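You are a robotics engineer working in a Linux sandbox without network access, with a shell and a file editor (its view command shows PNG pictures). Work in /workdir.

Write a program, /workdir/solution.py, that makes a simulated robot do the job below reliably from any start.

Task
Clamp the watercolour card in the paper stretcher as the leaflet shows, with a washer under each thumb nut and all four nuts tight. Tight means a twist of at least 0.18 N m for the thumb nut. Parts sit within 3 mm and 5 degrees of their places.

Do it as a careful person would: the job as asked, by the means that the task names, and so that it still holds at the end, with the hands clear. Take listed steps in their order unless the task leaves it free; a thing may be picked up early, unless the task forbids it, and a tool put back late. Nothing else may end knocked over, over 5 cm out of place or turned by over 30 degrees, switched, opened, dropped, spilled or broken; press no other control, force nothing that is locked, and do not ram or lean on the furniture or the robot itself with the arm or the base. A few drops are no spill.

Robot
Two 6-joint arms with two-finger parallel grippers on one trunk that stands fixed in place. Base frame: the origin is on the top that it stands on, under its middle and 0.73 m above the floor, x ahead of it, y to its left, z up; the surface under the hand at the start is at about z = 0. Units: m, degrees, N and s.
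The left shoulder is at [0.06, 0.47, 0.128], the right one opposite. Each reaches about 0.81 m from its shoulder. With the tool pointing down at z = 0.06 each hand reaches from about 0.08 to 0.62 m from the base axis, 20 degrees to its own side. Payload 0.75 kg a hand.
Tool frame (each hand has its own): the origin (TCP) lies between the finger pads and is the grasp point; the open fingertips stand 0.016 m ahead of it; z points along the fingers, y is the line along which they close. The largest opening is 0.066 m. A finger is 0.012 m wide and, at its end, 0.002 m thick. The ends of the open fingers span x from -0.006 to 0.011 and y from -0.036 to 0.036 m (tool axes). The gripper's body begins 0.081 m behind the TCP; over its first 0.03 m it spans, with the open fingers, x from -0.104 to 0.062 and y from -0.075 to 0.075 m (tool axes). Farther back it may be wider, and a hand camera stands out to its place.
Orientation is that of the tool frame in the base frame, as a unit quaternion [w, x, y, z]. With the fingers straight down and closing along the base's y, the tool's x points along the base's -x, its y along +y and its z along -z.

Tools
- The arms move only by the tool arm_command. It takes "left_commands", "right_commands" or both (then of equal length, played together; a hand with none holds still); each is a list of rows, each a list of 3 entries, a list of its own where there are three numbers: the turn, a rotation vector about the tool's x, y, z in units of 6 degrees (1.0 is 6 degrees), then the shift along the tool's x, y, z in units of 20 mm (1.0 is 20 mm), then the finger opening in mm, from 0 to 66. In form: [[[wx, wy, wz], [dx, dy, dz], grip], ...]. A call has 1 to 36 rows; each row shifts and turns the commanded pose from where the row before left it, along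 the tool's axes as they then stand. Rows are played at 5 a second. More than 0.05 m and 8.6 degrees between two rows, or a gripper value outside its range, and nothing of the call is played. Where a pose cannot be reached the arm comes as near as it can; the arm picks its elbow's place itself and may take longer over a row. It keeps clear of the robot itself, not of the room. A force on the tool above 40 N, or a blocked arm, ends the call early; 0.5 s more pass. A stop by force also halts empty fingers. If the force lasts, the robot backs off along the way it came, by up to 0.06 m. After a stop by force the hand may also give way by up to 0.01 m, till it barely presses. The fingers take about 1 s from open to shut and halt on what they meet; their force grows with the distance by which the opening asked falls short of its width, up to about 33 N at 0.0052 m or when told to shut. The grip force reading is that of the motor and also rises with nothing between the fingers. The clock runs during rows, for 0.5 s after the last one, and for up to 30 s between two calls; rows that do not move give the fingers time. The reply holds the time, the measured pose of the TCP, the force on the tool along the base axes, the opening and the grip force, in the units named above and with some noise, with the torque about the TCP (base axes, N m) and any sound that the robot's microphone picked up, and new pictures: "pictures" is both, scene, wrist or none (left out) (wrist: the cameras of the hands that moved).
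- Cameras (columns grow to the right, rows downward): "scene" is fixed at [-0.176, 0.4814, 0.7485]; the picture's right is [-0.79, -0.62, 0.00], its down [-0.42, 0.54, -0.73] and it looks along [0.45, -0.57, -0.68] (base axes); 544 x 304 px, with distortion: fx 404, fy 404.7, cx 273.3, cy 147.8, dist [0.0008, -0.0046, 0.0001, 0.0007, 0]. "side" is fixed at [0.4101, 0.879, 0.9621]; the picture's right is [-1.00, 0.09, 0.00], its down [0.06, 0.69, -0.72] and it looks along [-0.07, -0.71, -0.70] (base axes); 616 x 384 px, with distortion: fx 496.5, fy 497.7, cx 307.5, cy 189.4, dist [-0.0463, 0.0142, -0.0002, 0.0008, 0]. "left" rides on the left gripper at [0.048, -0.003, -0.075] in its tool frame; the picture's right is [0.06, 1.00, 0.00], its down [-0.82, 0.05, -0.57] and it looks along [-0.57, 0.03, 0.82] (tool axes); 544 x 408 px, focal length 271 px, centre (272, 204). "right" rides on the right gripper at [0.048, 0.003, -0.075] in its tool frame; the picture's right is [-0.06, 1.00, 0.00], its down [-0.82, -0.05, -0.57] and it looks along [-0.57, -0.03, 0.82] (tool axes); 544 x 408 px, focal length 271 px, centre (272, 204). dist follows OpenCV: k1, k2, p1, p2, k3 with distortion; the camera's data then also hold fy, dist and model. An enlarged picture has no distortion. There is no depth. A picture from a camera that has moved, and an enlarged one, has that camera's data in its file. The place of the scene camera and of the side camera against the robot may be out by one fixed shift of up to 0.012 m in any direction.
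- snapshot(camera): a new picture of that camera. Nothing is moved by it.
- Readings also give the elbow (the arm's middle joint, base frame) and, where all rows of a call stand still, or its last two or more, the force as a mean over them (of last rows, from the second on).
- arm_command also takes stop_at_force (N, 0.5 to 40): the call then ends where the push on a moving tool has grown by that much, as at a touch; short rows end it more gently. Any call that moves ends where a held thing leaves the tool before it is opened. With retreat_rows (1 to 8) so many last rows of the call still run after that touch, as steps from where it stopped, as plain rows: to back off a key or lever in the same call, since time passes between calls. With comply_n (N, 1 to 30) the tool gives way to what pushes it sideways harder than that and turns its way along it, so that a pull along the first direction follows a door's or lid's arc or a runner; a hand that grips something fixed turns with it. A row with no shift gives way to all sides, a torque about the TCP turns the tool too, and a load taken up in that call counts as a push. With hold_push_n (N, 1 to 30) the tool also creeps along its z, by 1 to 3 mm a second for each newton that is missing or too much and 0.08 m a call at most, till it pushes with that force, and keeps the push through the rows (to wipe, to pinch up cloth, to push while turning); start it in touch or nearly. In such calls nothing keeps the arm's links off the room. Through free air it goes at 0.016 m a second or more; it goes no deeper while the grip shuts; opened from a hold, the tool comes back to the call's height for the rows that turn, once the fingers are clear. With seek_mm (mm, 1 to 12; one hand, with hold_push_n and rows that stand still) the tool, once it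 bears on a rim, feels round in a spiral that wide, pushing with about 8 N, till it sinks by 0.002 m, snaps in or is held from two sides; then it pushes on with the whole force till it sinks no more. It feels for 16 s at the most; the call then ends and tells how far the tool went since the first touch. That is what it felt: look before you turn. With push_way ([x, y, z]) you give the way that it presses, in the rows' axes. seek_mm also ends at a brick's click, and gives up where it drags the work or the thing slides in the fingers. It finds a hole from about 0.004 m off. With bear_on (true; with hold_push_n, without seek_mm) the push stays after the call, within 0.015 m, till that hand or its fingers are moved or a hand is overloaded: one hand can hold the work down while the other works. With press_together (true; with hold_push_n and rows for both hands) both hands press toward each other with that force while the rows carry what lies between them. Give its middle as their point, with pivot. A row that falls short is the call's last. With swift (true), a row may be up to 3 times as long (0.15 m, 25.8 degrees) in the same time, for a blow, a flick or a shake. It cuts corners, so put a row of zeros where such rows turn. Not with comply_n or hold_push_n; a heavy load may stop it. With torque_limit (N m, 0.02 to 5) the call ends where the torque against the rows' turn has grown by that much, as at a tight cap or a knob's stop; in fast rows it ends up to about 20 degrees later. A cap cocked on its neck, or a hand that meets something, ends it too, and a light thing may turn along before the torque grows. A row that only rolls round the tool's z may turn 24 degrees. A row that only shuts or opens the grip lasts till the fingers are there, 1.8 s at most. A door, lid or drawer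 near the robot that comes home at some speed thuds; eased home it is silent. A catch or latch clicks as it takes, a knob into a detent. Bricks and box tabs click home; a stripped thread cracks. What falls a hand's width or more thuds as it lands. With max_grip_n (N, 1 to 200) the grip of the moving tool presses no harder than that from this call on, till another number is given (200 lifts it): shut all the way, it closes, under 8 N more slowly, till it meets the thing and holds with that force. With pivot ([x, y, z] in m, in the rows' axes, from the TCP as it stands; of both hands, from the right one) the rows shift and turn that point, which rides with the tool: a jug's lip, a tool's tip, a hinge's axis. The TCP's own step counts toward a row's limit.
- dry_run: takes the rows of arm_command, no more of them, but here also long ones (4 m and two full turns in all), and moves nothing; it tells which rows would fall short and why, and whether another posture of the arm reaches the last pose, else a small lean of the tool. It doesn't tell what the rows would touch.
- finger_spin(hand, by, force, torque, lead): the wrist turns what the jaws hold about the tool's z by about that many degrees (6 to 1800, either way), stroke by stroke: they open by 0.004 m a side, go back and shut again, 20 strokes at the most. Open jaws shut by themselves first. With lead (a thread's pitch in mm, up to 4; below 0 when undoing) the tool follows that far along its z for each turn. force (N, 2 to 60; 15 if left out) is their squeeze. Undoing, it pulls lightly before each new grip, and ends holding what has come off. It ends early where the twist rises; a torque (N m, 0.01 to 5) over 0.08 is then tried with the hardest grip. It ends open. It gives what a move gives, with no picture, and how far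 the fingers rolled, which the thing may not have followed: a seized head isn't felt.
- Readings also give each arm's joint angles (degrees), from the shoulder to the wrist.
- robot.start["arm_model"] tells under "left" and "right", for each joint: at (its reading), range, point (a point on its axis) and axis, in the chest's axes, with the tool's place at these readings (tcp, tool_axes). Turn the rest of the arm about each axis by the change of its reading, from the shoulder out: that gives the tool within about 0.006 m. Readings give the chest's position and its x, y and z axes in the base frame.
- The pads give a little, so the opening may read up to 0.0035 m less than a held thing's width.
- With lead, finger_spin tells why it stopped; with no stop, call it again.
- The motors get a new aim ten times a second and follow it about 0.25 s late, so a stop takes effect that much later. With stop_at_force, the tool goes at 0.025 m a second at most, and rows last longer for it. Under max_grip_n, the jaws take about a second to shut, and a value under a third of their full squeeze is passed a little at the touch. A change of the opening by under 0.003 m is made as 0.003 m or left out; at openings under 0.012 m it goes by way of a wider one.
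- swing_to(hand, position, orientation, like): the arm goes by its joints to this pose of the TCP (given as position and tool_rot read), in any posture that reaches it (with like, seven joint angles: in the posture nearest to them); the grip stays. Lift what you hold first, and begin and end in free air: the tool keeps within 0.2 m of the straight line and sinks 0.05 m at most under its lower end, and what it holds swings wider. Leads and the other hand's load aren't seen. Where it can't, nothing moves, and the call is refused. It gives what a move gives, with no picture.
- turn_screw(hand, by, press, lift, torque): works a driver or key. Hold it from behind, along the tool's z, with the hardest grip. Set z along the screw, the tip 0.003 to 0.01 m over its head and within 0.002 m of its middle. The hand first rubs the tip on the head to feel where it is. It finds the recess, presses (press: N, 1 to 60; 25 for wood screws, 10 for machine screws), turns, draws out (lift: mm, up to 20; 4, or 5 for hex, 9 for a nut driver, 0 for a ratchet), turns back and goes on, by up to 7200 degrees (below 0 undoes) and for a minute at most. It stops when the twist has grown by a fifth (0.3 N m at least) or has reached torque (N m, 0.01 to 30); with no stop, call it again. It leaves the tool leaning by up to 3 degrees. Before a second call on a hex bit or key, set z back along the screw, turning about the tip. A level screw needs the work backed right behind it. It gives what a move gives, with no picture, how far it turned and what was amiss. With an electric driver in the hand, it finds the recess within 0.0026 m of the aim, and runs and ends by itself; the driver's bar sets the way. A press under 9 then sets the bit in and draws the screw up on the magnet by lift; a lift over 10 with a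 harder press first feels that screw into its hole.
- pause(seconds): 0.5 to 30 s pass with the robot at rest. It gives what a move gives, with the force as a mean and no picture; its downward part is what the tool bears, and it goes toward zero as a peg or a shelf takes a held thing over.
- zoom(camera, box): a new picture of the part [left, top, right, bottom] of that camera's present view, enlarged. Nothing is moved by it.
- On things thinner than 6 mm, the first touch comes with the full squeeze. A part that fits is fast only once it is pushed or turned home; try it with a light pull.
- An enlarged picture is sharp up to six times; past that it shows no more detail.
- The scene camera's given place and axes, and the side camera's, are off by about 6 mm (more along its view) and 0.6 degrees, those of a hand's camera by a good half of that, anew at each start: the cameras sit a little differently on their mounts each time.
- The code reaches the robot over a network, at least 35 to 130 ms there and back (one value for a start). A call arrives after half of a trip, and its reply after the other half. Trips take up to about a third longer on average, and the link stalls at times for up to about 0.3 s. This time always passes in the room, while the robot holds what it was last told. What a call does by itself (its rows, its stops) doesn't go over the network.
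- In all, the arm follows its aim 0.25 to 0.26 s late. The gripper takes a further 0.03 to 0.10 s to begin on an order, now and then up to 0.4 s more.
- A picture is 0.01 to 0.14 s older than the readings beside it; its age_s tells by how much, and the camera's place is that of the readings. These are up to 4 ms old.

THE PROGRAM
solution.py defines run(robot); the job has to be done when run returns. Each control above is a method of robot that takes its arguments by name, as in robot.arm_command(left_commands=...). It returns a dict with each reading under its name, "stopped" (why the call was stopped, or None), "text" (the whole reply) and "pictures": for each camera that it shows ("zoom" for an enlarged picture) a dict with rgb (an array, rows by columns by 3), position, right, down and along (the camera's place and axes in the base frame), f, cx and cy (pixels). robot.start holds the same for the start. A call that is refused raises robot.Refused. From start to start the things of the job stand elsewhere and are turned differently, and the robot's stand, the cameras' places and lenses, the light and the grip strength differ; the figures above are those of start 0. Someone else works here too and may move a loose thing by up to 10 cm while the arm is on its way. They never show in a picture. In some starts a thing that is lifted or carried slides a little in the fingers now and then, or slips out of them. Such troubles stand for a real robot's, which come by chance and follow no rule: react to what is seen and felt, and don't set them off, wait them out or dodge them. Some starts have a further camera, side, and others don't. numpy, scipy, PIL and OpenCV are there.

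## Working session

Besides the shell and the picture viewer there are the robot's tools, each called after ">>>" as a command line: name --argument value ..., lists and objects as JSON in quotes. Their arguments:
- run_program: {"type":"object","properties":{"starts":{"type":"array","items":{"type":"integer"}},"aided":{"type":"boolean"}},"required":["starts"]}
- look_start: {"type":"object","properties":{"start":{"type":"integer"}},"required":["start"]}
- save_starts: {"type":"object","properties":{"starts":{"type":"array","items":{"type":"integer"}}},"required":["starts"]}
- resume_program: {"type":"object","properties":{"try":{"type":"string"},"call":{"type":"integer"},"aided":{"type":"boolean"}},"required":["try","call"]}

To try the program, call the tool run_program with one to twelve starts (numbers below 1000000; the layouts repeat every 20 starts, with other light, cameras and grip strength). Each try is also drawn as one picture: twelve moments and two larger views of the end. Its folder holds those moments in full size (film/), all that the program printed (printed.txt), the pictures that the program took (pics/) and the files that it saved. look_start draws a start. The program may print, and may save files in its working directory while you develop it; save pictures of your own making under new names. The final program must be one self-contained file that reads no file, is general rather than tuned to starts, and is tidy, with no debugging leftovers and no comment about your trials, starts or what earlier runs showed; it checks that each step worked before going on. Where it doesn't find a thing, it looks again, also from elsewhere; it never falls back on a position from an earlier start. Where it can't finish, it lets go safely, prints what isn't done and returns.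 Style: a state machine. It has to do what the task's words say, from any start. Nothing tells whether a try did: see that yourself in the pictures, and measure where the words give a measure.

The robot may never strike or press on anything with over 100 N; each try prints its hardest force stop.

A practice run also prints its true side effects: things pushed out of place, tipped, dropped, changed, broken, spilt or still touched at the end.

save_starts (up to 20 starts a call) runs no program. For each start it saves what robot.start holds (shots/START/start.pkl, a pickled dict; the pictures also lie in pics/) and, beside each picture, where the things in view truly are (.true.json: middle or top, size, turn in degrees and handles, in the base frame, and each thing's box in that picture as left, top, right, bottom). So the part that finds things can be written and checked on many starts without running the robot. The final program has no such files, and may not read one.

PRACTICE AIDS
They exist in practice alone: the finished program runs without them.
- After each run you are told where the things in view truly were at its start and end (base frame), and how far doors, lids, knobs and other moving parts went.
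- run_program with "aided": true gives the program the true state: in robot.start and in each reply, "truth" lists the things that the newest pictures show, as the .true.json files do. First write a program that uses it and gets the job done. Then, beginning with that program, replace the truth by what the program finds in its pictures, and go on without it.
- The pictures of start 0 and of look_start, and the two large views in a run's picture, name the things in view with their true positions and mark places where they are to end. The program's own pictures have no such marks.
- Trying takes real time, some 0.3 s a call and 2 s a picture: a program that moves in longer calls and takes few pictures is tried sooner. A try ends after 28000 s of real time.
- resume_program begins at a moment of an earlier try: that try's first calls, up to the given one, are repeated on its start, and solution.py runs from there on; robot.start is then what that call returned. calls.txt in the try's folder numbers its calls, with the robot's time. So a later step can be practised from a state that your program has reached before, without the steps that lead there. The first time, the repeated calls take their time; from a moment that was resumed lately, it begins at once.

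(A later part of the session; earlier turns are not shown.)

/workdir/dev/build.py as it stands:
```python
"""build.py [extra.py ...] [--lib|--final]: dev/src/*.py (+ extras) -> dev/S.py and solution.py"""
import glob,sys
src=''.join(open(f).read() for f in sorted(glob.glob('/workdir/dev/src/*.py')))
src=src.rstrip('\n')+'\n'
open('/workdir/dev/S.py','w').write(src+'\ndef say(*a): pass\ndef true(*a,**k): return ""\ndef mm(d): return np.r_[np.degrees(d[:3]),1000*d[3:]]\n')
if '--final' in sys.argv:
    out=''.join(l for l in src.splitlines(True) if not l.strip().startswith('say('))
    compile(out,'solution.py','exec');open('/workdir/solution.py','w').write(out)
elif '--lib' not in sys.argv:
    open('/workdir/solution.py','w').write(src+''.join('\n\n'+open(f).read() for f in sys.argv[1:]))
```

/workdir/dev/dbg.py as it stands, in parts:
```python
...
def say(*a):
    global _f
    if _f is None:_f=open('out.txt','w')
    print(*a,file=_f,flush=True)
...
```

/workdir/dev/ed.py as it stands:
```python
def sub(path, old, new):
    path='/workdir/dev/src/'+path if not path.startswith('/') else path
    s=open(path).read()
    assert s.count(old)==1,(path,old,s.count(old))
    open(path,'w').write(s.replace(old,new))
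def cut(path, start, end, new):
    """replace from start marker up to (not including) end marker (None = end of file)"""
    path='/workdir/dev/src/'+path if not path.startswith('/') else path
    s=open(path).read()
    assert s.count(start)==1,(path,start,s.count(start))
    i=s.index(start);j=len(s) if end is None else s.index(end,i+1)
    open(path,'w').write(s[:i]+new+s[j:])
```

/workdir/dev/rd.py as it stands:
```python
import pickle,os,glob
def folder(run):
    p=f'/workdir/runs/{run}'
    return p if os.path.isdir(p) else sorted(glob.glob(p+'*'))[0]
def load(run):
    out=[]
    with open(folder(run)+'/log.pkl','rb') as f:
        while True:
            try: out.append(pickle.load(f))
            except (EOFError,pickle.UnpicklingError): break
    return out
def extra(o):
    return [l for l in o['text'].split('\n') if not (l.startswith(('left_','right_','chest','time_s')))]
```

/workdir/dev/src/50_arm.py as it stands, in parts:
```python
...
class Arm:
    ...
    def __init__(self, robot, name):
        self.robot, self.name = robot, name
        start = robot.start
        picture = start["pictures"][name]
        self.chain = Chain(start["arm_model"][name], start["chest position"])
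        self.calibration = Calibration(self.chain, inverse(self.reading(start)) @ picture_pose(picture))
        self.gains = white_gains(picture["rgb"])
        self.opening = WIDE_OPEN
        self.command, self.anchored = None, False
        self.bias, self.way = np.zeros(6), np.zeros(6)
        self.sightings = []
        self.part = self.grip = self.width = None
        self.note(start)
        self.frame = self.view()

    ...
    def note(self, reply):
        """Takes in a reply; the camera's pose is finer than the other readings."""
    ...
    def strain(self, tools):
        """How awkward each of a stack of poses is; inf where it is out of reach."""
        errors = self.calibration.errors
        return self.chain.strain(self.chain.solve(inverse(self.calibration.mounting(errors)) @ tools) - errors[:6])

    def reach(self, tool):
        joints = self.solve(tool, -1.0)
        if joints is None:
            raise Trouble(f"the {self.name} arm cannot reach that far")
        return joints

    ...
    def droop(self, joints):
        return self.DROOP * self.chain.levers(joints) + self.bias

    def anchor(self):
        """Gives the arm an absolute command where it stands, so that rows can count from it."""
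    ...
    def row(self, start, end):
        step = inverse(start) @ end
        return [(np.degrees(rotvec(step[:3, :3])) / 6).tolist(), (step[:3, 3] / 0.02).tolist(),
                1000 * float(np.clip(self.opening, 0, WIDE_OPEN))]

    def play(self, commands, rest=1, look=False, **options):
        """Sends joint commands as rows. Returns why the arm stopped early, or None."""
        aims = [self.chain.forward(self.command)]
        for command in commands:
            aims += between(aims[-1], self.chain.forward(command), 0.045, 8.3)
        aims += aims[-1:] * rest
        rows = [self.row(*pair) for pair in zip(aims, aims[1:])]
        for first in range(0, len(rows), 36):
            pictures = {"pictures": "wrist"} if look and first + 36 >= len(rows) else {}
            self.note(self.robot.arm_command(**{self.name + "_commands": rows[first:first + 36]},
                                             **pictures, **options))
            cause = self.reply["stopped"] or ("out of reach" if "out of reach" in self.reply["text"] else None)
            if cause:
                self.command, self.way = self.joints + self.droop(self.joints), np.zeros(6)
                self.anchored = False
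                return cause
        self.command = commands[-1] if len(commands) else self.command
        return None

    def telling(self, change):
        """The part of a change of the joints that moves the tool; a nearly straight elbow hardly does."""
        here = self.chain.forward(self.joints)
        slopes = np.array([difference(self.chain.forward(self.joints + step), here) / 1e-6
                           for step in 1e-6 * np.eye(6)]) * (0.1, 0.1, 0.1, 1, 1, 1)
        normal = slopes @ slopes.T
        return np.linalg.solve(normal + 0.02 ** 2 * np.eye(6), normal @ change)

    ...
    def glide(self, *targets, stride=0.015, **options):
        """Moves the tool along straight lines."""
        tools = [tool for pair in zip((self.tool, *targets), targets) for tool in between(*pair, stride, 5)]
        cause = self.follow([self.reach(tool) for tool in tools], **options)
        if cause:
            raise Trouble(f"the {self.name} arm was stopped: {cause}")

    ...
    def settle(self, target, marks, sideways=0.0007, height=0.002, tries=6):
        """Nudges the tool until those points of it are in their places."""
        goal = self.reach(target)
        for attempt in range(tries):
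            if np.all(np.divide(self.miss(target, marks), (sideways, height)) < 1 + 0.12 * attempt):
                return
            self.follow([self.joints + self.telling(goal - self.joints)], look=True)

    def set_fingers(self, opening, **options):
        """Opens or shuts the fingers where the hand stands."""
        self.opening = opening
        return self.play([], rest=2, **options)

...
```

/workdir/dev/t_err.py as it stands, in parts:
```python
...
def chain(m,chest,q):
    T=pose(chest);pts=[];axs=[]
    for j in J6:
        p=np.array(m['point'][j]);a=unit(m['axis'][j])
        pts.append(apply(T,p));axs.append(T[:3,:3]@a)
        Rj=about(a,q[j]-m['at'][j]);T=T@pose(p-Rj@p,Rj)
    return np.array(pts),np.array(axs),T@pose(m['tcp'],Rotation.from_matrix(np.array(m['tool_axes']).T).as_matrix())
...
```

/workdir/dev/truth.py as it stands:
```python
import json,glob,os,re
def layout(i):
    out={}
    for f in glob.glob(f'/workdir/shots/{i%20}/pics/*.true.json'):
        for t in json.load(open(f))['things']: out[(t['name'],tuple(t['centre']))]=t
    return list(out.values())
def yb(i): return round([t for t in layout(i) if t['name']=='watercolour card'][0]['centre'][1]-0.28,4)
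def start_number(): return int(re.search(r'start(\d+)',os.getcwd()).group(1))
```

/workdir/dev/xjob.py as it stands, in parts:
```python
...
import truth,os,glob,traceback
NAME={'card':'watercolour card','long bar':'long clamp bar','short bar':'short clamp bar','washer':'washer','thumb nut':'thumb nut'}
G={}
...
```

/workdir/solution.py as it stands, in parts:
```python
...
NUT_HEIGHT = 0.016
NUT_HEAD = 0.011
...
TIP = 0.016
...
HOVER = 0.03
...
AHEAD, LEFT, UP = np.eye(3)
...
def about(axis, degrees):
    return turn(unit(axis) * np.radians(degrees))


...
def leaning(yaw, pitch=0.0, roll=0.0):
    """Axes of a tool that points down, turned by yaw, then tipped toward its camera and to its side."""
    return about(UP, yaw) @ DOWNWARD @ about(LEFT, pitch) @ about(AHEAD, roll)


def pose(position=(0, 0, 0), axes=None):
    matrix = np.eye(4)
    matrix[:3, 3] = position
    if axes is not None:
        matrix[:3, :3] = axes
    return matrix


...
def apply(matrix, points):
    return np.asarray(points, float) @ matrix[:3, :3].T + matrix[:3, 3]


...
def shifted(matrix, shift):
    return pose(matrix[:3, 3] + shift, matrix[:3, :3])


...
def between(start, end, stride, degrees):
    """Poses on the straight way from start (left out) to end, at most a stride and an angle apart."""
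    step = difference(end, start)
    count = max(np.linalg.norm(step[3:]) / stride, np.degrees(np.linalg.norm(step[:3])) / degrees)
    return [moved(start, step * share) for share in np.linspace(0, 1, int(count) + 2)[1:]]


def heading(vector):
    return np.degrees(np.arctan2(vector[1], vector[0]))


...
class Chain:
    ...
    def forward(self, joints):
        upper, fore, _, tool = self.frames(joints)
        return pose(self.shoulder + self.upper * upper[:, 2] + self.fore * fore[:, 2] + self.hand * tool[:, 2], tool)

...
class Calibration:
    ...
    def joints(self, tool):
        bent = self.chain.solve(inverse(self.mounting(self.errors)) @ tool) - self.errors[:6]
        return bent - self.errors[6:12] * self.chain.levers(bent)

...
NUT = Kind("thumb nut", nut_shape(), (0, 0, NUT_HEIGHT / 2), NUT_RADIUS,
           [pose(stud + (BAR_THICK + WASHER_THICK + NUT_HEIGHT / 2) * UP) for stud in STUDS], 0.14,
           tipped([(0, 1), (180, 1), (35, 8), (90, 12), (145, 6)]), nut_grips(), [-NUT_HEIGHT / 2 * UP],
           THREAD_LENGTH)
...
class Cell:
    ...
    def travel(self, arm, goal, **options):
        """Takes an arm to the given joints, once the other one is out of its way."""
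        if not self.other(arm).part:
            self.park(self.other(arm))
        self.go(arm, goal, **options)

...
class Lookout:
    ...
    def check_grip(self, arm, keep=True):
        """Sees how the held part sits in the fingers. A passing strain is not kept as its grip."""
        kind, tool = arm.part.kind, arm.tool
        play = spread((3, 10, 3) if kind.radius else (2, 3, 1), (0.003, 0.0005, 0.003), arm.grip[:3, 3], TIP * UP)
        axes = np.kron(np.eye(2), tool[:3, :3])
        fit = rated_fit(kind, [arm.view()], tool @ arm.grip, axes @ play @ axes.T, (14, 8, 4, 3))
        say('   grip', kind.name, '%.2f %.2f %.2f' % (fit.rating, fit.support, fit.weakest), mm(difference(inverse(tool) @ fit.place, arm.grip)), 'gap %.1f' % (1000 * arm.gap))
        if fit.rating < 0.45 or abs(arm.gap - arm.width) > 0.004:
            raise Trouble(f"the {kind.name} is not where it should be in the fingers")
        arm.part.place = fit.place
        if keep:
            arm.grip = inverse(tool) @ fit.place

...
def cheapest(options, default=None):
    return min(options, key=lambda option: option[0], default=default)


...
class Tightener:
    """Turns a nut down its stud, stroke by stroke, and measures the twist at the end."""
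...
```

```bash
cd /workdir; cat dev/src/10_geometry.py dev/src/40_kinematics.py; sed -n 1,193p dev/src/20_shapes.py
```

```text
# ---------------------------------------------------------------- geometry

AHEAD, LEFT, UP = np.eye(3)
DOWNWARD = np.diag([-1.0, 1.0, -1.0])


def unit(v):
    v = np.asarray(v, float)
    return v / max(np.linalg.norm(v), 1e-12)


def turn(vector):
    """Rotation matrix of a rotation vector in radians."""
    return cv2.Rodrigues(np.asarray(vector, float))[0]


def about(axis, degrees):
    return turn(unit(axis) * np.radians(degrees))


def rotvec(matrix):
    sine = np.array([matrix[2, 1] - matrix[1, 2], matrix[0, 2] - matrix[2, 0], matrix[1, 0] - matrix[0, 1]]) / 2
    cosine = (np.trace(matrix) - 1) / 2
    if cosine < -0.9:
        return Rotation.from_matrix(matrix).as_rotvec()
    return unit(sine) * np.arctan2(np.linalg.norm(sine), cosine)


def angle_between(a, b):
    return np.degrees(np.arccos(np.clip(unit(a) @ unit(b), -1, 1)))


def swing(a, b):
    """The least rotation that takes direction a to direction b."""
    axis = np.cross(a, b)
    if np.linalg.norm(axis) < 1e-9:
        axis = np.cross(a, [0.3, 0.5, 0.8])
    return about(axis, angle_between(a, b))


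def leaning(yaw, pitch=0.0, roll=0.0):
    """Axes of a tool that points down, turned by yaw, then tipped toward its camera and to its side."""
    return about(UP, yaw) @ DOWNWARD @ about(LEFT, pitch) @ about(AHEAD, roll)


def pose(position=(0, 0, 0), axes=None):
    matrix = np.eye(4)
    matrix[:3, 3] = position
    if axes is not None:
        matrix[:3, :3] = axes
    return matrix


def inverse(matrix):
    return pose(-matrix[:3, :3].T @ matrix[:3, 3], matrix[:3, :3].T)


def apply(matrix, points):
    return np.asarray(points, float) @ matrix[:3, :3].T + matrix[:3, 3]


def moved(matrix, step):
    """The pose turned about its own origin by step[:3] and shifted by step[3:] (outer axes)."""
    return pose(matrix[:3, 3] + step[3:], turn(step[:3]) @ matrix[:3, :3])


def shifted(matrix, shift):
    return pose(matrix[:3, 3] + shift, matrix[:3, :3])


def difference(a, b):
    """The step for which moved(b, step) is a."""
    return np.r_[rotvec(a[:3, :3] @ b[:3, :3].T), a[:3, 3] - b[:3, 3]]


def between(start, end, stride, degrees):
    """Poses on the straight way from start (left out) to end, at most a stride and an angle apart."""
    step = difference(end, start)
    count = max(np.linalg.norm(step[3:]) / stride, np.degrees(np.linalg.norm(step[:3])) / degrees)
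    return [moved(start, step * share) for share in np.linspace(0, 1, int(count) + 2)[1:]]


def heading(vector):
    return np.degrees(np.arctan2(vector[1], vector[0]))


def wrap(degrees, period=360):
    return (degrees + period / 2) % period - period / 2


def spread(degrees, metres, origin=None, pivot=None):
    """Covariance of a pose at origin that may turn about pivot and may shift."""
    sigma = np.r_[np.radians(np.broadcast_to(degrees, 3)), np.broadcast_to(metres, 3)]
    carry = np.eye(6)
    if pivot is not None:
        carry[3:, :3] = np.cross(np.eye(3), np.asarray(origin) - pivot).T
    return carry @ np.diag(sigma ** 2) @ carry.T


# ---------------------------------------------------------------- kinematics and calibration

class Chain:
    """Closed-form kinematics of a waist, two links and a spherical wrist, without any errors."""

    def __init__(self, model, chest):
        points = np.array(model["point"], float)
        self.shoulder = points[1] + chest
        self.upper = np.linalg.norm(points[3] - points[1])
        self.fore = np.linalg.norm(points[5] - points[3])
        self.hand = np.linalg.norm(model["tcp"] - points[5])
        self.side = np.sign(self.shoulder[1])
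        waist = sorted([-self.side * WAIST_INWARD, self.side * WAIST_OUTWARD])
        self.limits = np.radians([waist, (-60, 79), (10, 150), (-130, 130), (14, 124), (-172, 172)])

    def frames(self, joints):
        """The axes of the upper arm, the forearm, the wrist and the tool."""
        upper = turn(joints[0] * UP) @ turn(joints[1] * LEFT)
        fore = upper @ turn(joints[2] * LEFT)
        wrist = fore @ turn(joints[3] * UP) @ turn(joints[4] * LEFT)
        return upper, fore, wrist, wrist @ turn(joints[5] * UP)

    def forward(self, joints):
        upper, fore, _, tool = self.frames(joints)
        return pose(self.shoulder + self.upper * upper[:, 2] + self.fore * fore[:, 2] + self.hand * tool[:, 2], tool)

    def solve(self, tool):
        """The joints for a pose or a stack of poses, elbow up; past its reach, those of a straight arm."""
        x, y, z = (tool[..., :3, 3] - self.hand * tool[..., :3, 2] - self.shoulder).T
        waist = np.arctan2(y, x)
        bend = np.arccos(np.minimum(1, (x * x + y * y + z * z - self.upper ** 2 - self.fore ** 2)
                                    / (2 * self.upper * self.fore)))
        lift = np.arctan2(np.hypot(x, y), z) - np.arctan2(self.fore * np.sin(bend), self.upper + self.fore * np.cos(bend))
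        x, y, z = np.moveaxis(tool[..., :3, :3].T, 1, 0)
        x, y = np.cos(waist) * x + np.sin(waist) * y, np.cos(waist) * y - np.sin(waist) * x
        x, z = np.cos(lift + bend) * x - np.sin(lift + bend) * z, np.cos(lift + bend) * z + np.sin(lift + bend) * x
        return np.array([waist, lift, bend, np.arctan2(y[2], x[2]), np.arccos(np.clip(z[2], -1, 1)),
                         np.arctan2(z[1], -z[0])]).T

    def room(self, joints):
        """How many degrees the joints stay from their nearest limit."""
        return np.degrees(np.minimum(joints - self.limits[:, 0], self.limits[:, 1] - joints).min(-1))

    def strain(self, joints):
        """How awkward a posture is: a nearly straight elbow, a joint near its limit, a twisted wrist."""
        _, _, elbow, twist, _, roll = np.degrees(joints).T
        room = self.room(joints)
        return np.where(room < 1, np.inf, 0.4 * np.maximum(0, 45 - elbow) + 0.6 * np.maximum(0, 10 - room)
                        + 0.03 * np.abs(twist) + 0.02 * np.abs(roll))

    def levers(self, joints):
        """The lever of the hand's weight about each joint."""
        upper, fore, wrist, _ = self.frames(joints)
        hand = 0.5 * self.hand * np.array([-wrist[1, 2], wrist[0, 2], 0])
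        elbow = hand @ upper[:, 1] + self.fore * np.sin(joints[1] + joints[2])
        return np.array([0, elbow + self.upper * np.sin(joints[1]), elbow, hand @ fore[:, 2], hand @ wrist[:, 1], 0])


class Calibration:
    """Where hand and camera truly are, learned from sightings of the stretcher's base and of the fingers.

    The unknowns are the joints' offsets, their sag, the arm's mounting and the camera's mounting.
    """

    SIGMA = np.r_[np.radians([1.5, 1, 1, 3, 2, 3]), np.radians([0.01, 0.3, 0.3, 2, 2, 0.01]),
                  np.radians([0.4, 0.4, 3]), 0.02, 0.02, 0.004, np.radians([0.5] * 3), [0.004] * 3]

    def __init__(self, chain, lens):
        self.chain, self.lens = chain, lens
        self.errors = np.zeros(len(self.SIGMA))
        self.covariance = np.diag(self.SIGMA ** 2)

    def mounting(self, errors):
        return moved(pose(self.chain.shoulder), errors[12:18]) @ pose(-self.chain.shoulder)

    def eye(self, errors=None):
        """The camera's pose in the tool's frame."""
        return moved(self.lens, (self.errors if errors is None else errors)[18:])

    def tool(self, joints, errors=None):
        errors = self.errors if errors is None else errors
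        bent = joints + errors[:6] + errors[6:12] * self.chain.levers(joints)
        return self.mounting(errors) @ self.chain.forward(bent)

    def joints(self, tool):
        bent = self.chain.solve(inverse(self.mounting(self.errors)) @ tool) - self.errors[:6]
        return bent - self.errors[6:12] * self.chain.levers(bent)

    def expected(self, joints, place, errors):
        """A thing's pose before the camera; with no joints, its place is given in the tool's frame."""
        holder = np.eye(4) if joints is None else self.tool(joints, errors)
        return inverse(holder @ self.eye(errors)) @ place

    def slopes(self, joints, place):
        here = self.expected(joints, place, self.errors)
        return np.array([difference(self.expected(joints, place, self.errors + step), here) / 1e-6
                         for step in 1e-6 * np.eye(len(self.errors))]).T

    def doubt(self, joints, place):
        """The covariance with which a thing in a known place shows, in that place's outer axes."""
        back = np.kron(np.eye(2), place[:3, :3] @ self.expected(joints, place, self.errors)[:3, :3].T)
        slopes = back @ self.slopes(joints, place)
        return slopes @ self.covariance @ slopes.T

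    def sighting(self, joints, place, camera, fit):
        """The fit of a thing whose place is known, as seen from the camera, with its weight."""
        into = np.kron(np.eye(2), camera[:3, :3].T)
        noise = into @ np.linalg.inv(fit.information + np.eye(6)) @ into.T + spread(0.05, 0.0002)
        return joints, place, inverse(camera) @ fit.place, np.linalg.inv(noise)

    def learn(self, sightings):
        """Solves for the errors. Sightings that disagree count less; the newest is believed at first."""
        slopes = [self.slopes(joints, place) for joints, place, _, _ in sightings]
        for believed in (len(sightings) - 1, None, None, None):
            normal, pull = np.diag(self.SIGMA ** -2), -self.errors / self.SIGMA ** 2
            for index, (slope, (joints, place, seen, weight)) in enumerate(zip(slopes, sightings)):
                miss = difference(seen, self.expected(joints, place, self.errors))
                weighted = slope.T @ weight / (1 if index == believed else 1 + miss @ weight @ miss / 12)
                normal, pull = normal + weighted @ slope, pull + weighted @ miss
            self.covariance = np.linalg.inv(normal)
            self.errors = self.errors + self.covariance @ pull

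    def miss(self, sighting):
        """How far a sighting is from what is expected, in standard deviations."""
        joints, place, seen, weight = sighting
        miss = difference(seen, self.expected(joints, place, self.errors))
        return np.sqrt(miss @ weight @ miss / 6)


# ---------------------------------------------------------------- shapes of the parts

class Shape:
    """A rigid thing as points on its edges, and as boxes and upright cylinders that hide things.

    Each point carries the normals of the two faces that meet there.
    """

    def __init__(self, colour):
        self.colour = colour
        self.points = np.zeros((0, 3))
        self.first = np.zeros((0, 3))
        self.second = np.zeros((0, 3))
        self.weights = np.zeros(0)
        self.boxes = []
        self.cylinders = []

    def add(self, points, first, second, weight):
        count = len(points)
        self.points = np.r_[self.points, points]
        self.first = np.r_[self.first, np.broadcast_to(first, (count, 3))]
        self.second = np.r_[self.second, np.broadcast_to(second, (count, 3))]
        self.weights = np.r_[self.weights, [weight] * count]

    def line(self, start, end, first, second, pitch, weight=1.0):
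        start, end = np.array(start, float), np.array(end, float)
        count = max(1, round(np.linalg.norm(end - start) / pitch))
        share = (np.arange(count)[:, None] + 0.5) / count
        self.add(start + share * (end - start), first, second, weight)

    def ring(self, centre, radius, facing, count, hole=False, weight=1.0):
        angles = 2 * np.pi * (np.arange(count) + 0.5) / count
        outward = np.c_[np.cos(angles), np.sin(angles), np.zeros(count)]
        self.add(centre + radius * outward, facing * UP, -outward if hole else outward, weight)

    def prism(self, outline, half_width, pitch, foot=1.0):
        """The edges of an anticlockwise outline in (x, z), drawn out along y."""
        corners = [np.array([x, 0.0, z]) for x, z in outline]
        side = np.array([0.0, 1.0, 0.0])
        for before, here, after in zip(corners[-1:] + corners, corners, corners[1:] + corners[:1]):
            last, face = np.cross(unit(here - before), -side), np.cross(unit(after - here), -side)
            for sign in (-1, 1):
                offset = sign * half_width * side
                self.line(here + offset, after + offset, face, sign * side, pitch,
                          foot if face[2] < -0.5 else 1.0)
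            if last @ (after - here) < 0:
                self.line(here - half_width * side, here + half_width * side, last, face,
                          min(pitch, half_width / 4), foot if min(last[2], face[2]) < -0.5 else 1.0)

    def box(self, centre, half):
        self.boxes.append((np.array(centre, float), np.array(half, float)))

    def hides(self, eye, points):
        """Which points lie behind the solid as seen from the eye (all in the shape's frame)."""
        way = points - eye
        way = np.where(np.abs(way) < 1e-9, 1e-9, way)
        hidden = np.zeros(len(points), bool)
        for centre, half in self.boxes:
            low, high = (centre - half + SKIN - eye) / way, (centre + half - SKIN - eye) / way
            enter, leave = np.minimum(low, high).max(1), np.maximum(low, high).min(1)
            hidden |= (enter < leave) & (enter < 1) & (leave > 0)
        for x, y, radius, bottom, top, _ in self.cylinders:
            start = eye[:2] - (x, y)
            square = (way[:, :2] ** 2).sum(1)
            middle = -(way[:, :2] @ start) / square
            room = middle ** 2 - (start @ start - (radius - SKIN) ** 2) / square
            half = np.sqrt(np.maximum(room, 0))
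            low, high = (bottom + SKIN - eye[2]) / way[:, 2], (top - SKIN - eye[2]) / way[:, 2]
            enter = np.maximum(middle - half, np.minimum(low, high))
            leave = np.minimum(middle + half, np.maximum(low, high))
            hidden |= (room > 0) & (enter < leave) & (enter < 1) & (leave > 0)
        return hidden

    def edges(self, eye):
        """The edge points that the eye sees: place, direction, way into the face, and kind."""
        sight = eye - self.points
        sight /= np.linalg.norm(sight, axis=1)[:, None]
        one, two = (self.first * sight).sum(1), (self.second * sight).sum(1)
        inward = -np.where((one > two)[:, None], self.second, self.first)
        crease = np.minimum(one, two) > 0.03
        keep = np.maximum(one, two) > 0.1
        found = [self.points, np.cross(self.first, self.second), inward, crease, self.weights]
        found = [part[keep] for part in found]
        for x, y, radius, bottom, top, outlined in self.cylinders:
            flat = np.r_[eye[:2] - (x, y), 0.0]
            if not outlined or np.linalg.norm(flat) < 1.5 * radius:
                continue
            count = max(2, round((top - bottom) / 0.002))
            heights = bottom + (top - bottom) * (np.arange(count) + 0.5) / count
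            for sign in (-1, 1):
                out = turn(sign * UP * np.arccos(radius / np.linalg.norm(flat))) @ unit(flat)
                extra = [np.array([x, y, 0.0]) + radius * out + heights[:, None] * UP,
                         np.tile(UP, (count, 1)), np.tile(-out, (count, 1)),
                         np.zeros(count, bool), np.ones(count)]
                found = [np.concatenate(pair) for pair in zip(found, extra)]
        found[3] = found[3] | self.hides(eye, 2 * (found[0] - 0.001 * found[2]) - eye)
        seen = ~self.hides(eye, found[0])
        return [part[seen] for part in found]


def slab_shape(half, top, bottom, colour, pitch, foot=0.3):
    shape = Shape(colour)
    shape.prism([(-half[0], bottom), (half[0], bottom), (half[0], top), (-half[0], top)], half[1], pitch, foot)
    shape.box([0, 0, (top + bottom) / 2], [half[0], half[1], (top - bottom) / 2])
    return shape


def base_shape():
    """Origin in the middle of the top face, the long side along y."""
    shape = slab_shape(BASE_HALF, 0.0, -BASE_THICK, "wood", 0.005)
    shape.boxes = []
    shape.box([0, 0, -BASE_THICK / 2 - CARD_THICK], [*BASE_HALF, BASE_THICK / 2 - CARD_THICK])
    for x, y, _ in STUDS:
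        shape.cylinders.append((x, y, STUD_RADIUS, 0.0, STUD_HEIGHT, False))
    return shape


def bar_shape(span, colour, tabs):
    """Origin in the middle, the holes along x; tabs is +1 with the end tabs flush on top, else -1."""
    end, step, half = span / 2 + BAR_WIDTH / 2, span / 2 - BAR_WIDTH / 2 - LAP_PLAY, BAR_THICK / 2
    outline = [(-end, -half), (end, -half), (end, 0), (step, 0), (step, half),
               (-step, half), (-step, 0), (-end, 0)]
    if tabs > 0:
        outline = [(-x, -z) for x, z in outline]
    shape = Shape(colour)
    shape.prism(outline, BAR_WIDTH / 2 - BEVEL, 0.005, 0.4)
    shape.box([0, 0, 0], [step, BAR_WIDTH / 2, half])
    shape.box([0, 0, tabs * half / 2], [end, BAR_WIDTH / 2, half / 2])
    for x in (-span / 2, span / 2):
        for facing in (-1, 1):
            centre = np.array([x, 0, (tabs + facing) * half / 2])
            shape.ring(centre, BAR_HOLE, facing, 14, hole=True)
    return shape


def nut_shape():
    """Origin in the middle of its height, the boss downward."""
    shape = Shape("brass")
    top, neck = NUT_HEIGHT / 2, NUT_HEIGHT / 2 - NUT_HEAD
    shape.ring(top * UP, NUT_RADIUS, 1, 48)
    shape.ring(neck * UP, NUT_RADIUS, -1, 48, weight=0.7)
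    shape.ring(-top * UP, NUT_BOSS, -1, 28, weight=0.7)
    shape.ring(top * UP, NUT_HOLE, 1, 20, hole=True)
    shape.ring(-top * UP, NUT_HOLE, -1, 20, hole=True)
    shape.cylinders = [(0, 0, NUT_RADIUS, neck, top, True), (0, 0, NUT_BOSS, -top, neck, True)]
    return shape


def washer_shape():
    shape = Shape("dark")
    half = WASHER_THICK / 2
    for facing in (-1, 1):
        shape.ring(facing * half * UP, WASHER_RADIUS, facing, 48)
        shape.ring(facing * half * UP, WASHER_HOLE, facing, 20, hole=True, weight=0.5)
    shape.cylinders = [(0, 0, WASHER_RADIUS, -half, half, True)]
    return shape


def finger_edges(gap, side):
    """In the tool's frame: the two corners of a fingertip, and the ways its outline runs back from them."""
    near, far = np.array([0.0083, side * gap / 2, TIP_SEEN]), np.array([-0.0017, side * gap / 2, TIP_SEEN])
    return near, far, np.array([0.2, side * 0.44, -1.0]), np.array([-0.36, side * 0.1, -1.0])


def fingers_shape(gap):
    shape = Shape("black")
    for side in (-1, 1):
        near, far, back, inner = finger_edges(gap, side)
        corner = near + side * 0.00146 * LEFT
        pad = unit([0, -side, -0.1])
        shape.line(near, far, pad, UP, 0.0005)
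        shape.line(corner, corner + 0.02 * back, unit([1, 0, 0.2]), unit([0, side, 0.44]), 0.001)
        shape.line(far, far + 0.045 * inner, pad, unit([-1, 0, 0.36]), 0.002)
    return shape


@lru_cache(64)
def hand_cloud(gap):
    """Points all over the gripper in the tool's frame, and how much room each stands for."""
    points, pads = [], []
    for depth in (0, 0.002, 0.005, 0.009, 0.014, 0.02, 0.028, 0.038, 0.05, 0.065, 0.08):
        for x in np.linspace(-0.002 - 0.36 * depth, 0.0085 + 0.3 * depth, 4):
            for y in (0.1 * depth, 0.002 + 0.44 * depth):
                points += [(x, side * (gap / 2 + y), TIP - depth) for side in (-1, 1)]
                pads += [0.06 * depth] * 2
    for z in (-0.081, -0.111):
        for x in np.linspace(-0.104, 0.062, 10):
            for y in np.linspace(-0.075, 0.075, 9):
                points.append((x, y, z))
                pads.append(0.007)
    return np.array(points), np.array(pads)
```

```bash
cd /workdir; python3 - <<'E'
import sys; sys.path.insert(0,'dev')
from rd import *
L=load('020_start6')
for i in (378,379,380,381): print(i,L[i][0],L[i][2]['stopped'],[l for l in extra(L[i][2]) if 'truth' not in l][:6],L[i][2]['left_joint angles'],L[i][2]['left_position'])
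E
sed -n '/class Fit/,$p' dev/src/30_vision.py; cat dev/x8.py | head -60
```

```text
378 arm_command None ["left joints allow a turn about the tool's z of: [230.0, -110.0]"] [70.2, 5.8, 0.0, 120.6, 10.4, 56.7, 63.3] [0.141, 0.1571, 0.0452]
379 arm_command stopped in row 9 (left hand): the held thing left the tool; the commanded pose is now the measured one ["left joints allow a turn about the tool's z of: [200.0, -140.0]", 'stopped in row 9 (left hand): the held thing left the tool; the commanded pose is now the measured one'] [66.5, 17.0, 0.0, 92.7, 3.9, 76.4, 30.0] [0.21, 0.0923, 0.0984]
380 swing_to None [] [66.5, 17.0, 0.0, 92.7, 3.9, 76.7, 30.0] [0.2094, 0.0933, 0.0985]
381 arm_command None ["left joints allow a turn about the tool's z of: [200.0, -140.0]"] [66.5, 17.0, 0.0, 92.7, 3.9, 76.1, 30.0] [0.2098, 0.0913, 0.0983]
class Fit:
    """The pose of a shape that brings its edges onto those of some views, given a guess and its spread.

    Support is the share of the edges that were found; weakest is that share in the worst direction.
    """

    POINTS_ALIKE = 8.0

    def __init__(self, views, shape, guess, covariance, reaches=(10, 5, 3), others=()):
        self.place, self.support, self.weakest, self.count = guess, 0.0, 0.0, 0
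        self.information = np.zeros((6, 6))
        prior = np.linalg.inv(covariance)
        for reach in reaches:
            traces = [Trace(view, shape, self.place, reach, others) for view in views]
            traces = [trace for trace in traces if len(trace.points)]
            self.count = sum(len(trace.points) for trace in traces)
            if self.count < 6:
                self.support = self.weakest = 0.0
                break
            for width in np.array([0.6, 0.45, 0.3, 0.25]) * reach:
                misses, trust, slopes = self.match(traces, width)
                weights = trust / (self.POINTS_ALIKE * (0.4 * max(width, 0.8)) ** 2)
                self.information = slopes.T @ (slopes * weights[:, None])
                pull = slopes.T @ (weights * misses) + prior @ difference(guess, self.place)
                self.place = moved(self.place, np.linalg.solve(self.information + prior, pull))
            weights = np.concatenate([trace.weights for trace in traces])
            met = np.minimum(2 * self.match(traces, 0.9)[1], weights)
            offered, found = (slopes[:, 3:].T @ (slopes[:, 3:] * share[:, None]) for share in (weights, met))
            self.support = met.sum() / weights.sum()
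            self.weakest = np.linalg.eigvals(np.linalg.solve(offered + 1e4 * np.eye(3), found)).real.min()
        self.covariance = np.linalg.inv(self.information + prior)

    def match(self, traces, width):
        return [np.concatenate(part) for part in zip(*(trace.match(self.place, width) for trace in traces))]


def overlap(view, shape, place, others=()):
    """How well the shape's silhouette and its colour cover each other near its outline, from 0 to 1."""
    pixels = view.project(apply(place, shape.points))
    margin = 0.004 * view.focal[0] / np.linalg.norm(place[:3, 3] - view.camera[:3, 3]) + 2
    low = np.maximum(pixels.min(0) - margin, 0)
    high = np.minimum(pixels.max(0) + margin, (view.width, view.height))
    if (high - low).min() < 4:
        return 0.0
    step = max(1.0, np.sqrt(np.prod(high - low) / 4000))
    grid = np.stack(np.meshgrid(*(np.arange(a, b, step) for a, b in zip(low, high))), -1)
    eye = view.camera[:3, 3]
    rays = view.ray(grid.reshape(-1, 2))

    def covered(solid, at, ends):
        return solid.hides(apply(inverse(at), eye), apply(inverse(at), ends)).reshape(grid.shape[:2])

    inside = covered(shape, place, eye + 2 * rays)
    counted = (cv2.distanceTransform(np.uint8(~inside), cv2.DIST_L2, 3) <= margin / step + 0.5) & view.shows(grid)
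    for other, other_place in others:
        counted &= ~covered(other, other_place, view.on_plane(grid.reshape(-1, 2), place[2, 3]))
    colour = view.sample(view.likely(shape.colour), grid)
    if shape.colour == "brass":
        colour = np.maximum(colour, inside * view.sample(view.glare, grid))
    return float(np.minimum(inside, colour)[counted].sum() / (np.maximum(inside, colour)[counted].sum() + 1))


def slide_onto(view, shape, place, reach):
    """The pose shifted across the line of sight to where the shape's outline meets its colour best."""
    points, _, inward, crease, _ = shape.edges(apply(inverse(place), view.camera[:3, 3]))
    pixels = view.project(apply(place, points))
    keep = ~crease & (np.abs(pixels - view.centre) < view.centre + reach).all(1)
    if keep.sum() < 6:
        return place
    pixels = pixels[keep]
    into = view.project(apply(place, points[keep] + 1e-4 * inward[keep])) - pixels
    into *= 4 / (np.linalg.norm(into, axis=1)[:, None] + 1e-12)
    plane = cv2.GaussianBlur(view.likely(shape.colour), (0, 0), 2.5)
    grid = np.arange(-reach, reach + 1, 3)
    shifts = np.stack(np.meshgrid(grid, grid), -1).reshape(-1, 2)
    spots = pixels[None] + shifts[:, None]
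    gain = (view.sample(plane, spots + into) - view.sample(plane, spots - into)) * view.shows(spots)
    best = shifts[(gain.sum(1) - 0.002 * len(pixels) * np.linalg.norm(shifts, axis=1) / 3).argmax()]
    depth = np.median(apply(inverse(view.camera), apply(place, points[keep]))[:, 2])
    return shifted(place, view.camera[:3, :2] @ (best * depth / view.focal))


def run(robot):
    robot=Log(robot);K=truth.start_number()
    cell,more=restore(robot,f'/workdir/runs/017_start{K}/ck_over.pkl')
    eyes=Lookout(cell);pl=Planner(cell);h=Handler(cell,eyes,pl);arm=getattr(cell,more['arm']);goal=more['goal']
    def tool(z): return shifted(goal,(0.013+z)*UP)@inverse(arm.grip)
    for z in (0.0015,-0.001,-0.003,-0.005,-0.007,-0.009):
        arm.glide(tool(z),stride=0.003,free=False,look=True);say(z,mm(difference(arm.tool,tool(z))),arm.force);report(cell,arm,NUT,arm.tool@arm.grip,'down')
        if z>-0.004:
            arm.settle(tool(z),h.marks(arm),0.0005,0.002,tries=3);say(z,mm(difference(arm.tool,tool(z))),arm.force);report(cell,arm,NUT,arm.tool@arm.grip,'settled')
    arm.set_fingers(0.037,look=True);report(cell,arm,NUT,arm.tool@arm.grip,'released')
    grip=NUT.grips[0].place;z=0.006
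    def at(yaw,z): return pose(goal[:3,3]+z*UP,about(UP,yaw))@inverse(grip)
    yaws=np.arange(-360,360,5);q6=np.array([np.degrees(arm.calibration.joints(at(y,z))[5]) for y in yaws])
    y0=yaws[np.argmin(abs(q6+150))];say(y0,q6[np.argmin(abs(q6+150))])
    now=heading((arm.tool@grip)[:3,0]);now=y0-((y0-now)%360)
    for k in range(4):
        arm.opening=0.037
        arm.glide(*[at(y,z) for y in np.linspace(now,y0,int((y0-now)/20)+2)[1:]],look=True);say('back',mm(difference(arm.tool,at(y0,z))),arm.force,arm.torque,arm.reply['time_s'])
        arm.settle(at(y0,z),np.array([[0,0,.01]]),0.001,0.001);report(cell,arm,NUT,arm.tool@grip,'open')
        arm.set_fingers(0.0,look=True);say('shut',arm.gap,arm.force,arm.torque)
        now=y0
        for part in range(3):
            c=arm.follow([arm.reach(at(y,z)) for y in np.linspace(now,now-100,14)[1:]],free=False,look=True,rest=3,**({'torque_limit':0.15} if k%2 else {}));now-=100
            say('turn',c,mm(difference(arm.tool,at(now,z))),arm.gap,arm.force,arm.torque,arm.reply['time_s'],extra(arm.reply));report(cell,arm,NUT,arm.tool@grip,'turned')
        z-=0.0008
        arm.set_fingers(0.037)
```

```bash
cd /workdir; python3 - <<'E'
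import sys; sys.path.insert(0,'dev')
from ed import *
cut('50_arm.py','    def play(self, commands','    def telling(self','''    def send(self, aims, look=False, **options):
        """Sends commanded poses as rows. Returns why the arm stopped early, or None."""
        rows = [self.row(*pair) for pair in zip(aims, aims[1:])]
        for first in range(0, len(rows), 36):
            pictures = {"pictures": "wrist"} if look and first + 36 >= len(rows) else {}
            self.note(self.robot.arm_command(**{self.name + "_commands": rows[first:first + 36]},
                                             **pictures, **options))
            cause = self.reply["stopped"] or ("out of reach" if "out of reach" in self.reply["text"] else None)
            if cause:
                self.command, self.way = self.joints + self.droop(self.joints), np.zeros(6)
                self.anchored = False
                return cause
        return None

    def play(self, commands, rest=1, **options):
        """Goes through joint commands, and rests for some rows."""
        aims = [self.chain.forward(self.command)]
        for command in commands:
            aims += between(aims[-1], self.chain.forward(command), 0.045, 8.3)
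            self.command = command
        return self.send(aims + aims[-1:] * rest, **options)

    def roll(self, degrees, stride, rest=0, **options):
        """Sets the fingers, then turns the last joint alone."""
        angles = np.linspace(0, degrees, int(abs(degrees) / stride) + 2)
        start = self.chain.forward(self.command)
        self.command = self.command + np.radians([0, 0, 0, 0, 0, degrees])
        return self.send([start @ pose(axes=about(UP, angle)) for angle in [0, *angles] + [degrees] * rest], **options)

''')
E
cat > dev/x9.py <<'E'
class Done(Exception): pass
def nuts(arm): return [(t['centre'],t['yaw']) for t in arm.reply.get('truth') or [] if t['name']=='thumb nut' and t['centre'][2]>.05]
def tighten(self,nut):
    cell=self.cell
    head=apply(cell.base@NUT.seats[nut.seat],(NUT_HEIGHT-NUT_HEAD)/2*UP);opts=[]
    for arm,lean in product(cell.arms,range(16)):
        tool=pose(head,leaning(heading(head-arm.chain.shoulder),-lean))@pose((0.0075-TIP)*UP)
        opts.append((arm.strain(np.array([tool,tool@pose(-0.02*UP)])).max()+lean,arm,tool,lean))
    c,arm,tool,lean=cheapest(opts);say(arm.name,c,lean)
    start=tool@pose(axes=about(UP,-150));arm.opening=0.037
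    cell.travel(arm,arm.reach(start@pose(-HOVER*UP)),look=True)
    arm.glide(start,look=True);arm.settle(start,np.array([TIP*UP]),0.001,0.001)
    def rep(tag,c=None): say(tag,c,'off',1000*(arm.tool[:3,3]-start[:3,3]),'q6 %.1f cmd %.1f'%(np.degrees(arm.joints[5]),np.degrees(arm.command[5])),'gap %.1f'%(1000*arm.gap),arm.reply[arm.name+'_gripper_force'],arm.force,'T %.3f'%arm.torque[2],arm.reply['time_s'],nuts(arm),[l for l in extra(arm.reply) if 'truth' not in l and 'picture' not in l][:3])
    rep('at')
    for k in range(11):
        arm.opening=0.0;c=arm.roll(300,23.9,look=True,torque_limit=0.15,max_grip_n=12);rep('turn',c)
        if c: break
        arm.opening=0.037;c=arm.roll(-300,23.9,look=True);rep('back',c)
    arm.play([],rest=5,look=True);rep('rest')
    arm.set_fingers(0.037,look=True);rep('open')
    arm.anchor();rep('anchored')
    arm.roll(-60-np.degrees(arm.joints[5]),23.9,look=True);rep('back')
    t=pose(start[:3,3],arm.tool[:3,:3]);arm.glide(t,look=True);arm.settle(t,np.array([TIP*UP]),0.001,0.001);rep('settled')
    arm.set_fingers(0.0,look=True,max_grip_n=200);rep('shut')
    for k in range(24):
        c=arm.roll(3,3,rest=2,look=True);rep('step',c)
        if c or abs(arm.torque[2])>1.2: break
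    arm.set_fingers(0.037,look=True);rep('open')
    arm.glide(shifted(arm.tool,0.04*UP),look=True);rep('up')
    raise Done
Tightener.tighten=tighten
_run=run
def run(robot):
    try:_run(robot)
    except Done: pass
E
python3 dev/build.py dev/xjob.py dev/x9.py; grep -n "def run\|LIMIT" solution.py
```

```text
1997:    def run(self, state):
2131:def run(robot):
2174:def run(robot):
2214:def run(robot):
```

>>> resume_program --try "020_start6" --call 345 --aided true

```text
start 6: the program ran to its end; ended at 927 s after 59 calls; force stops 2, the hardest at 41 N; side effects: none; picture: runs/021_start6/film.png
truly, at the start (base frame, m): watercolour card middle [0.42, 0.222, 0.041], turned -90.0 degrees; long clamp bar middle [0.36, -0.243, 0.02], turned 0.0 degrees; short clamp bar middle [0.303, -0.356, 0.02], turned 6.0 degrees; long clamp bar middle [0.31, -0.295, 0.02], turned -177.0 degrees; short clamp bar middle [0.382, -0.466, 0.02], turned -161.0 degrees; washer middle [0.3, 0.307, 0.022], turned -90.0 degrees; washer middle [0.3, 0.25, 0.022], turned -90.0 degrees; washer middle [0.3, 0.193, 0.022], turned -90.0 degrees; washer middle [0.3, 0.136, 0.022], turned -90.0 degrees; thumb nut middle [0.141, 0.158, 0.008], turned 87.0 degrees; thumb nut middle [0.513, 0.103, 0.02], turned -143.0 degrees; thumb nut middle [0.176, 0.241, 0.008], turned 35.0 degrees; thumb nut middle [0.208, -0.076, 0.02], turned 141.0 degrees; stretcher base middle [0.36, -0.058, 0.041], turned -90.0 degrees; stretcher parts board middle [0.36, -0.058, 0.02], turned -90.0 degrees; brush handle middle [0.33, 0.417, 0.053], turned -90.0 degrees
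truly, at the end (base frame, m): watercolour card middle [0.376, -0.039, 0.035], turned -89.0 degrees; long clamp bar middle [0.294, -0.038, 0.044], turned 91.0 degrees; short clamp bar middle [0.378, -0.151, 0.044], turned 0.0 degrees; long clamp bar middle [0.459, -0.037, 0.044], turned -89.0 degrees; short clamp bar middle [0.374, 0.075, 0.044], turned 0.0 degrees; washer middle [0.459, -0.15, 0.055], turned 170.0 degrees; washer middle [0.295, -0.152, 0.054], turned -142.0 degrees; washer middle [0.457, 0.075, 0.054], turned -89.0 degrees; washer middle [0.293, 0.073, 0.054], turned -66.0 degrees; thumb nut middle [0.141, 0.158, 0.008], turned 87.0 degrees; thumb nut middle [0.528, 0.122, 0.02], turned -143.0 degrees; thumb nut middle [0.176, 0.241, 0.008], turned 35.0 degrees; thumb nut middle [0.296, -0.152, 0.064], turned 104.0 degrees; stretcher base middle [0.377, -0.038, 0.041], turned -89.0 degrees; stretcher parts board middle [0.375, -0.04, 0.02], turned -90.0 degrees; brush handle middle [0.33, 0.417, 0.053], turned -90.0 degrees
```

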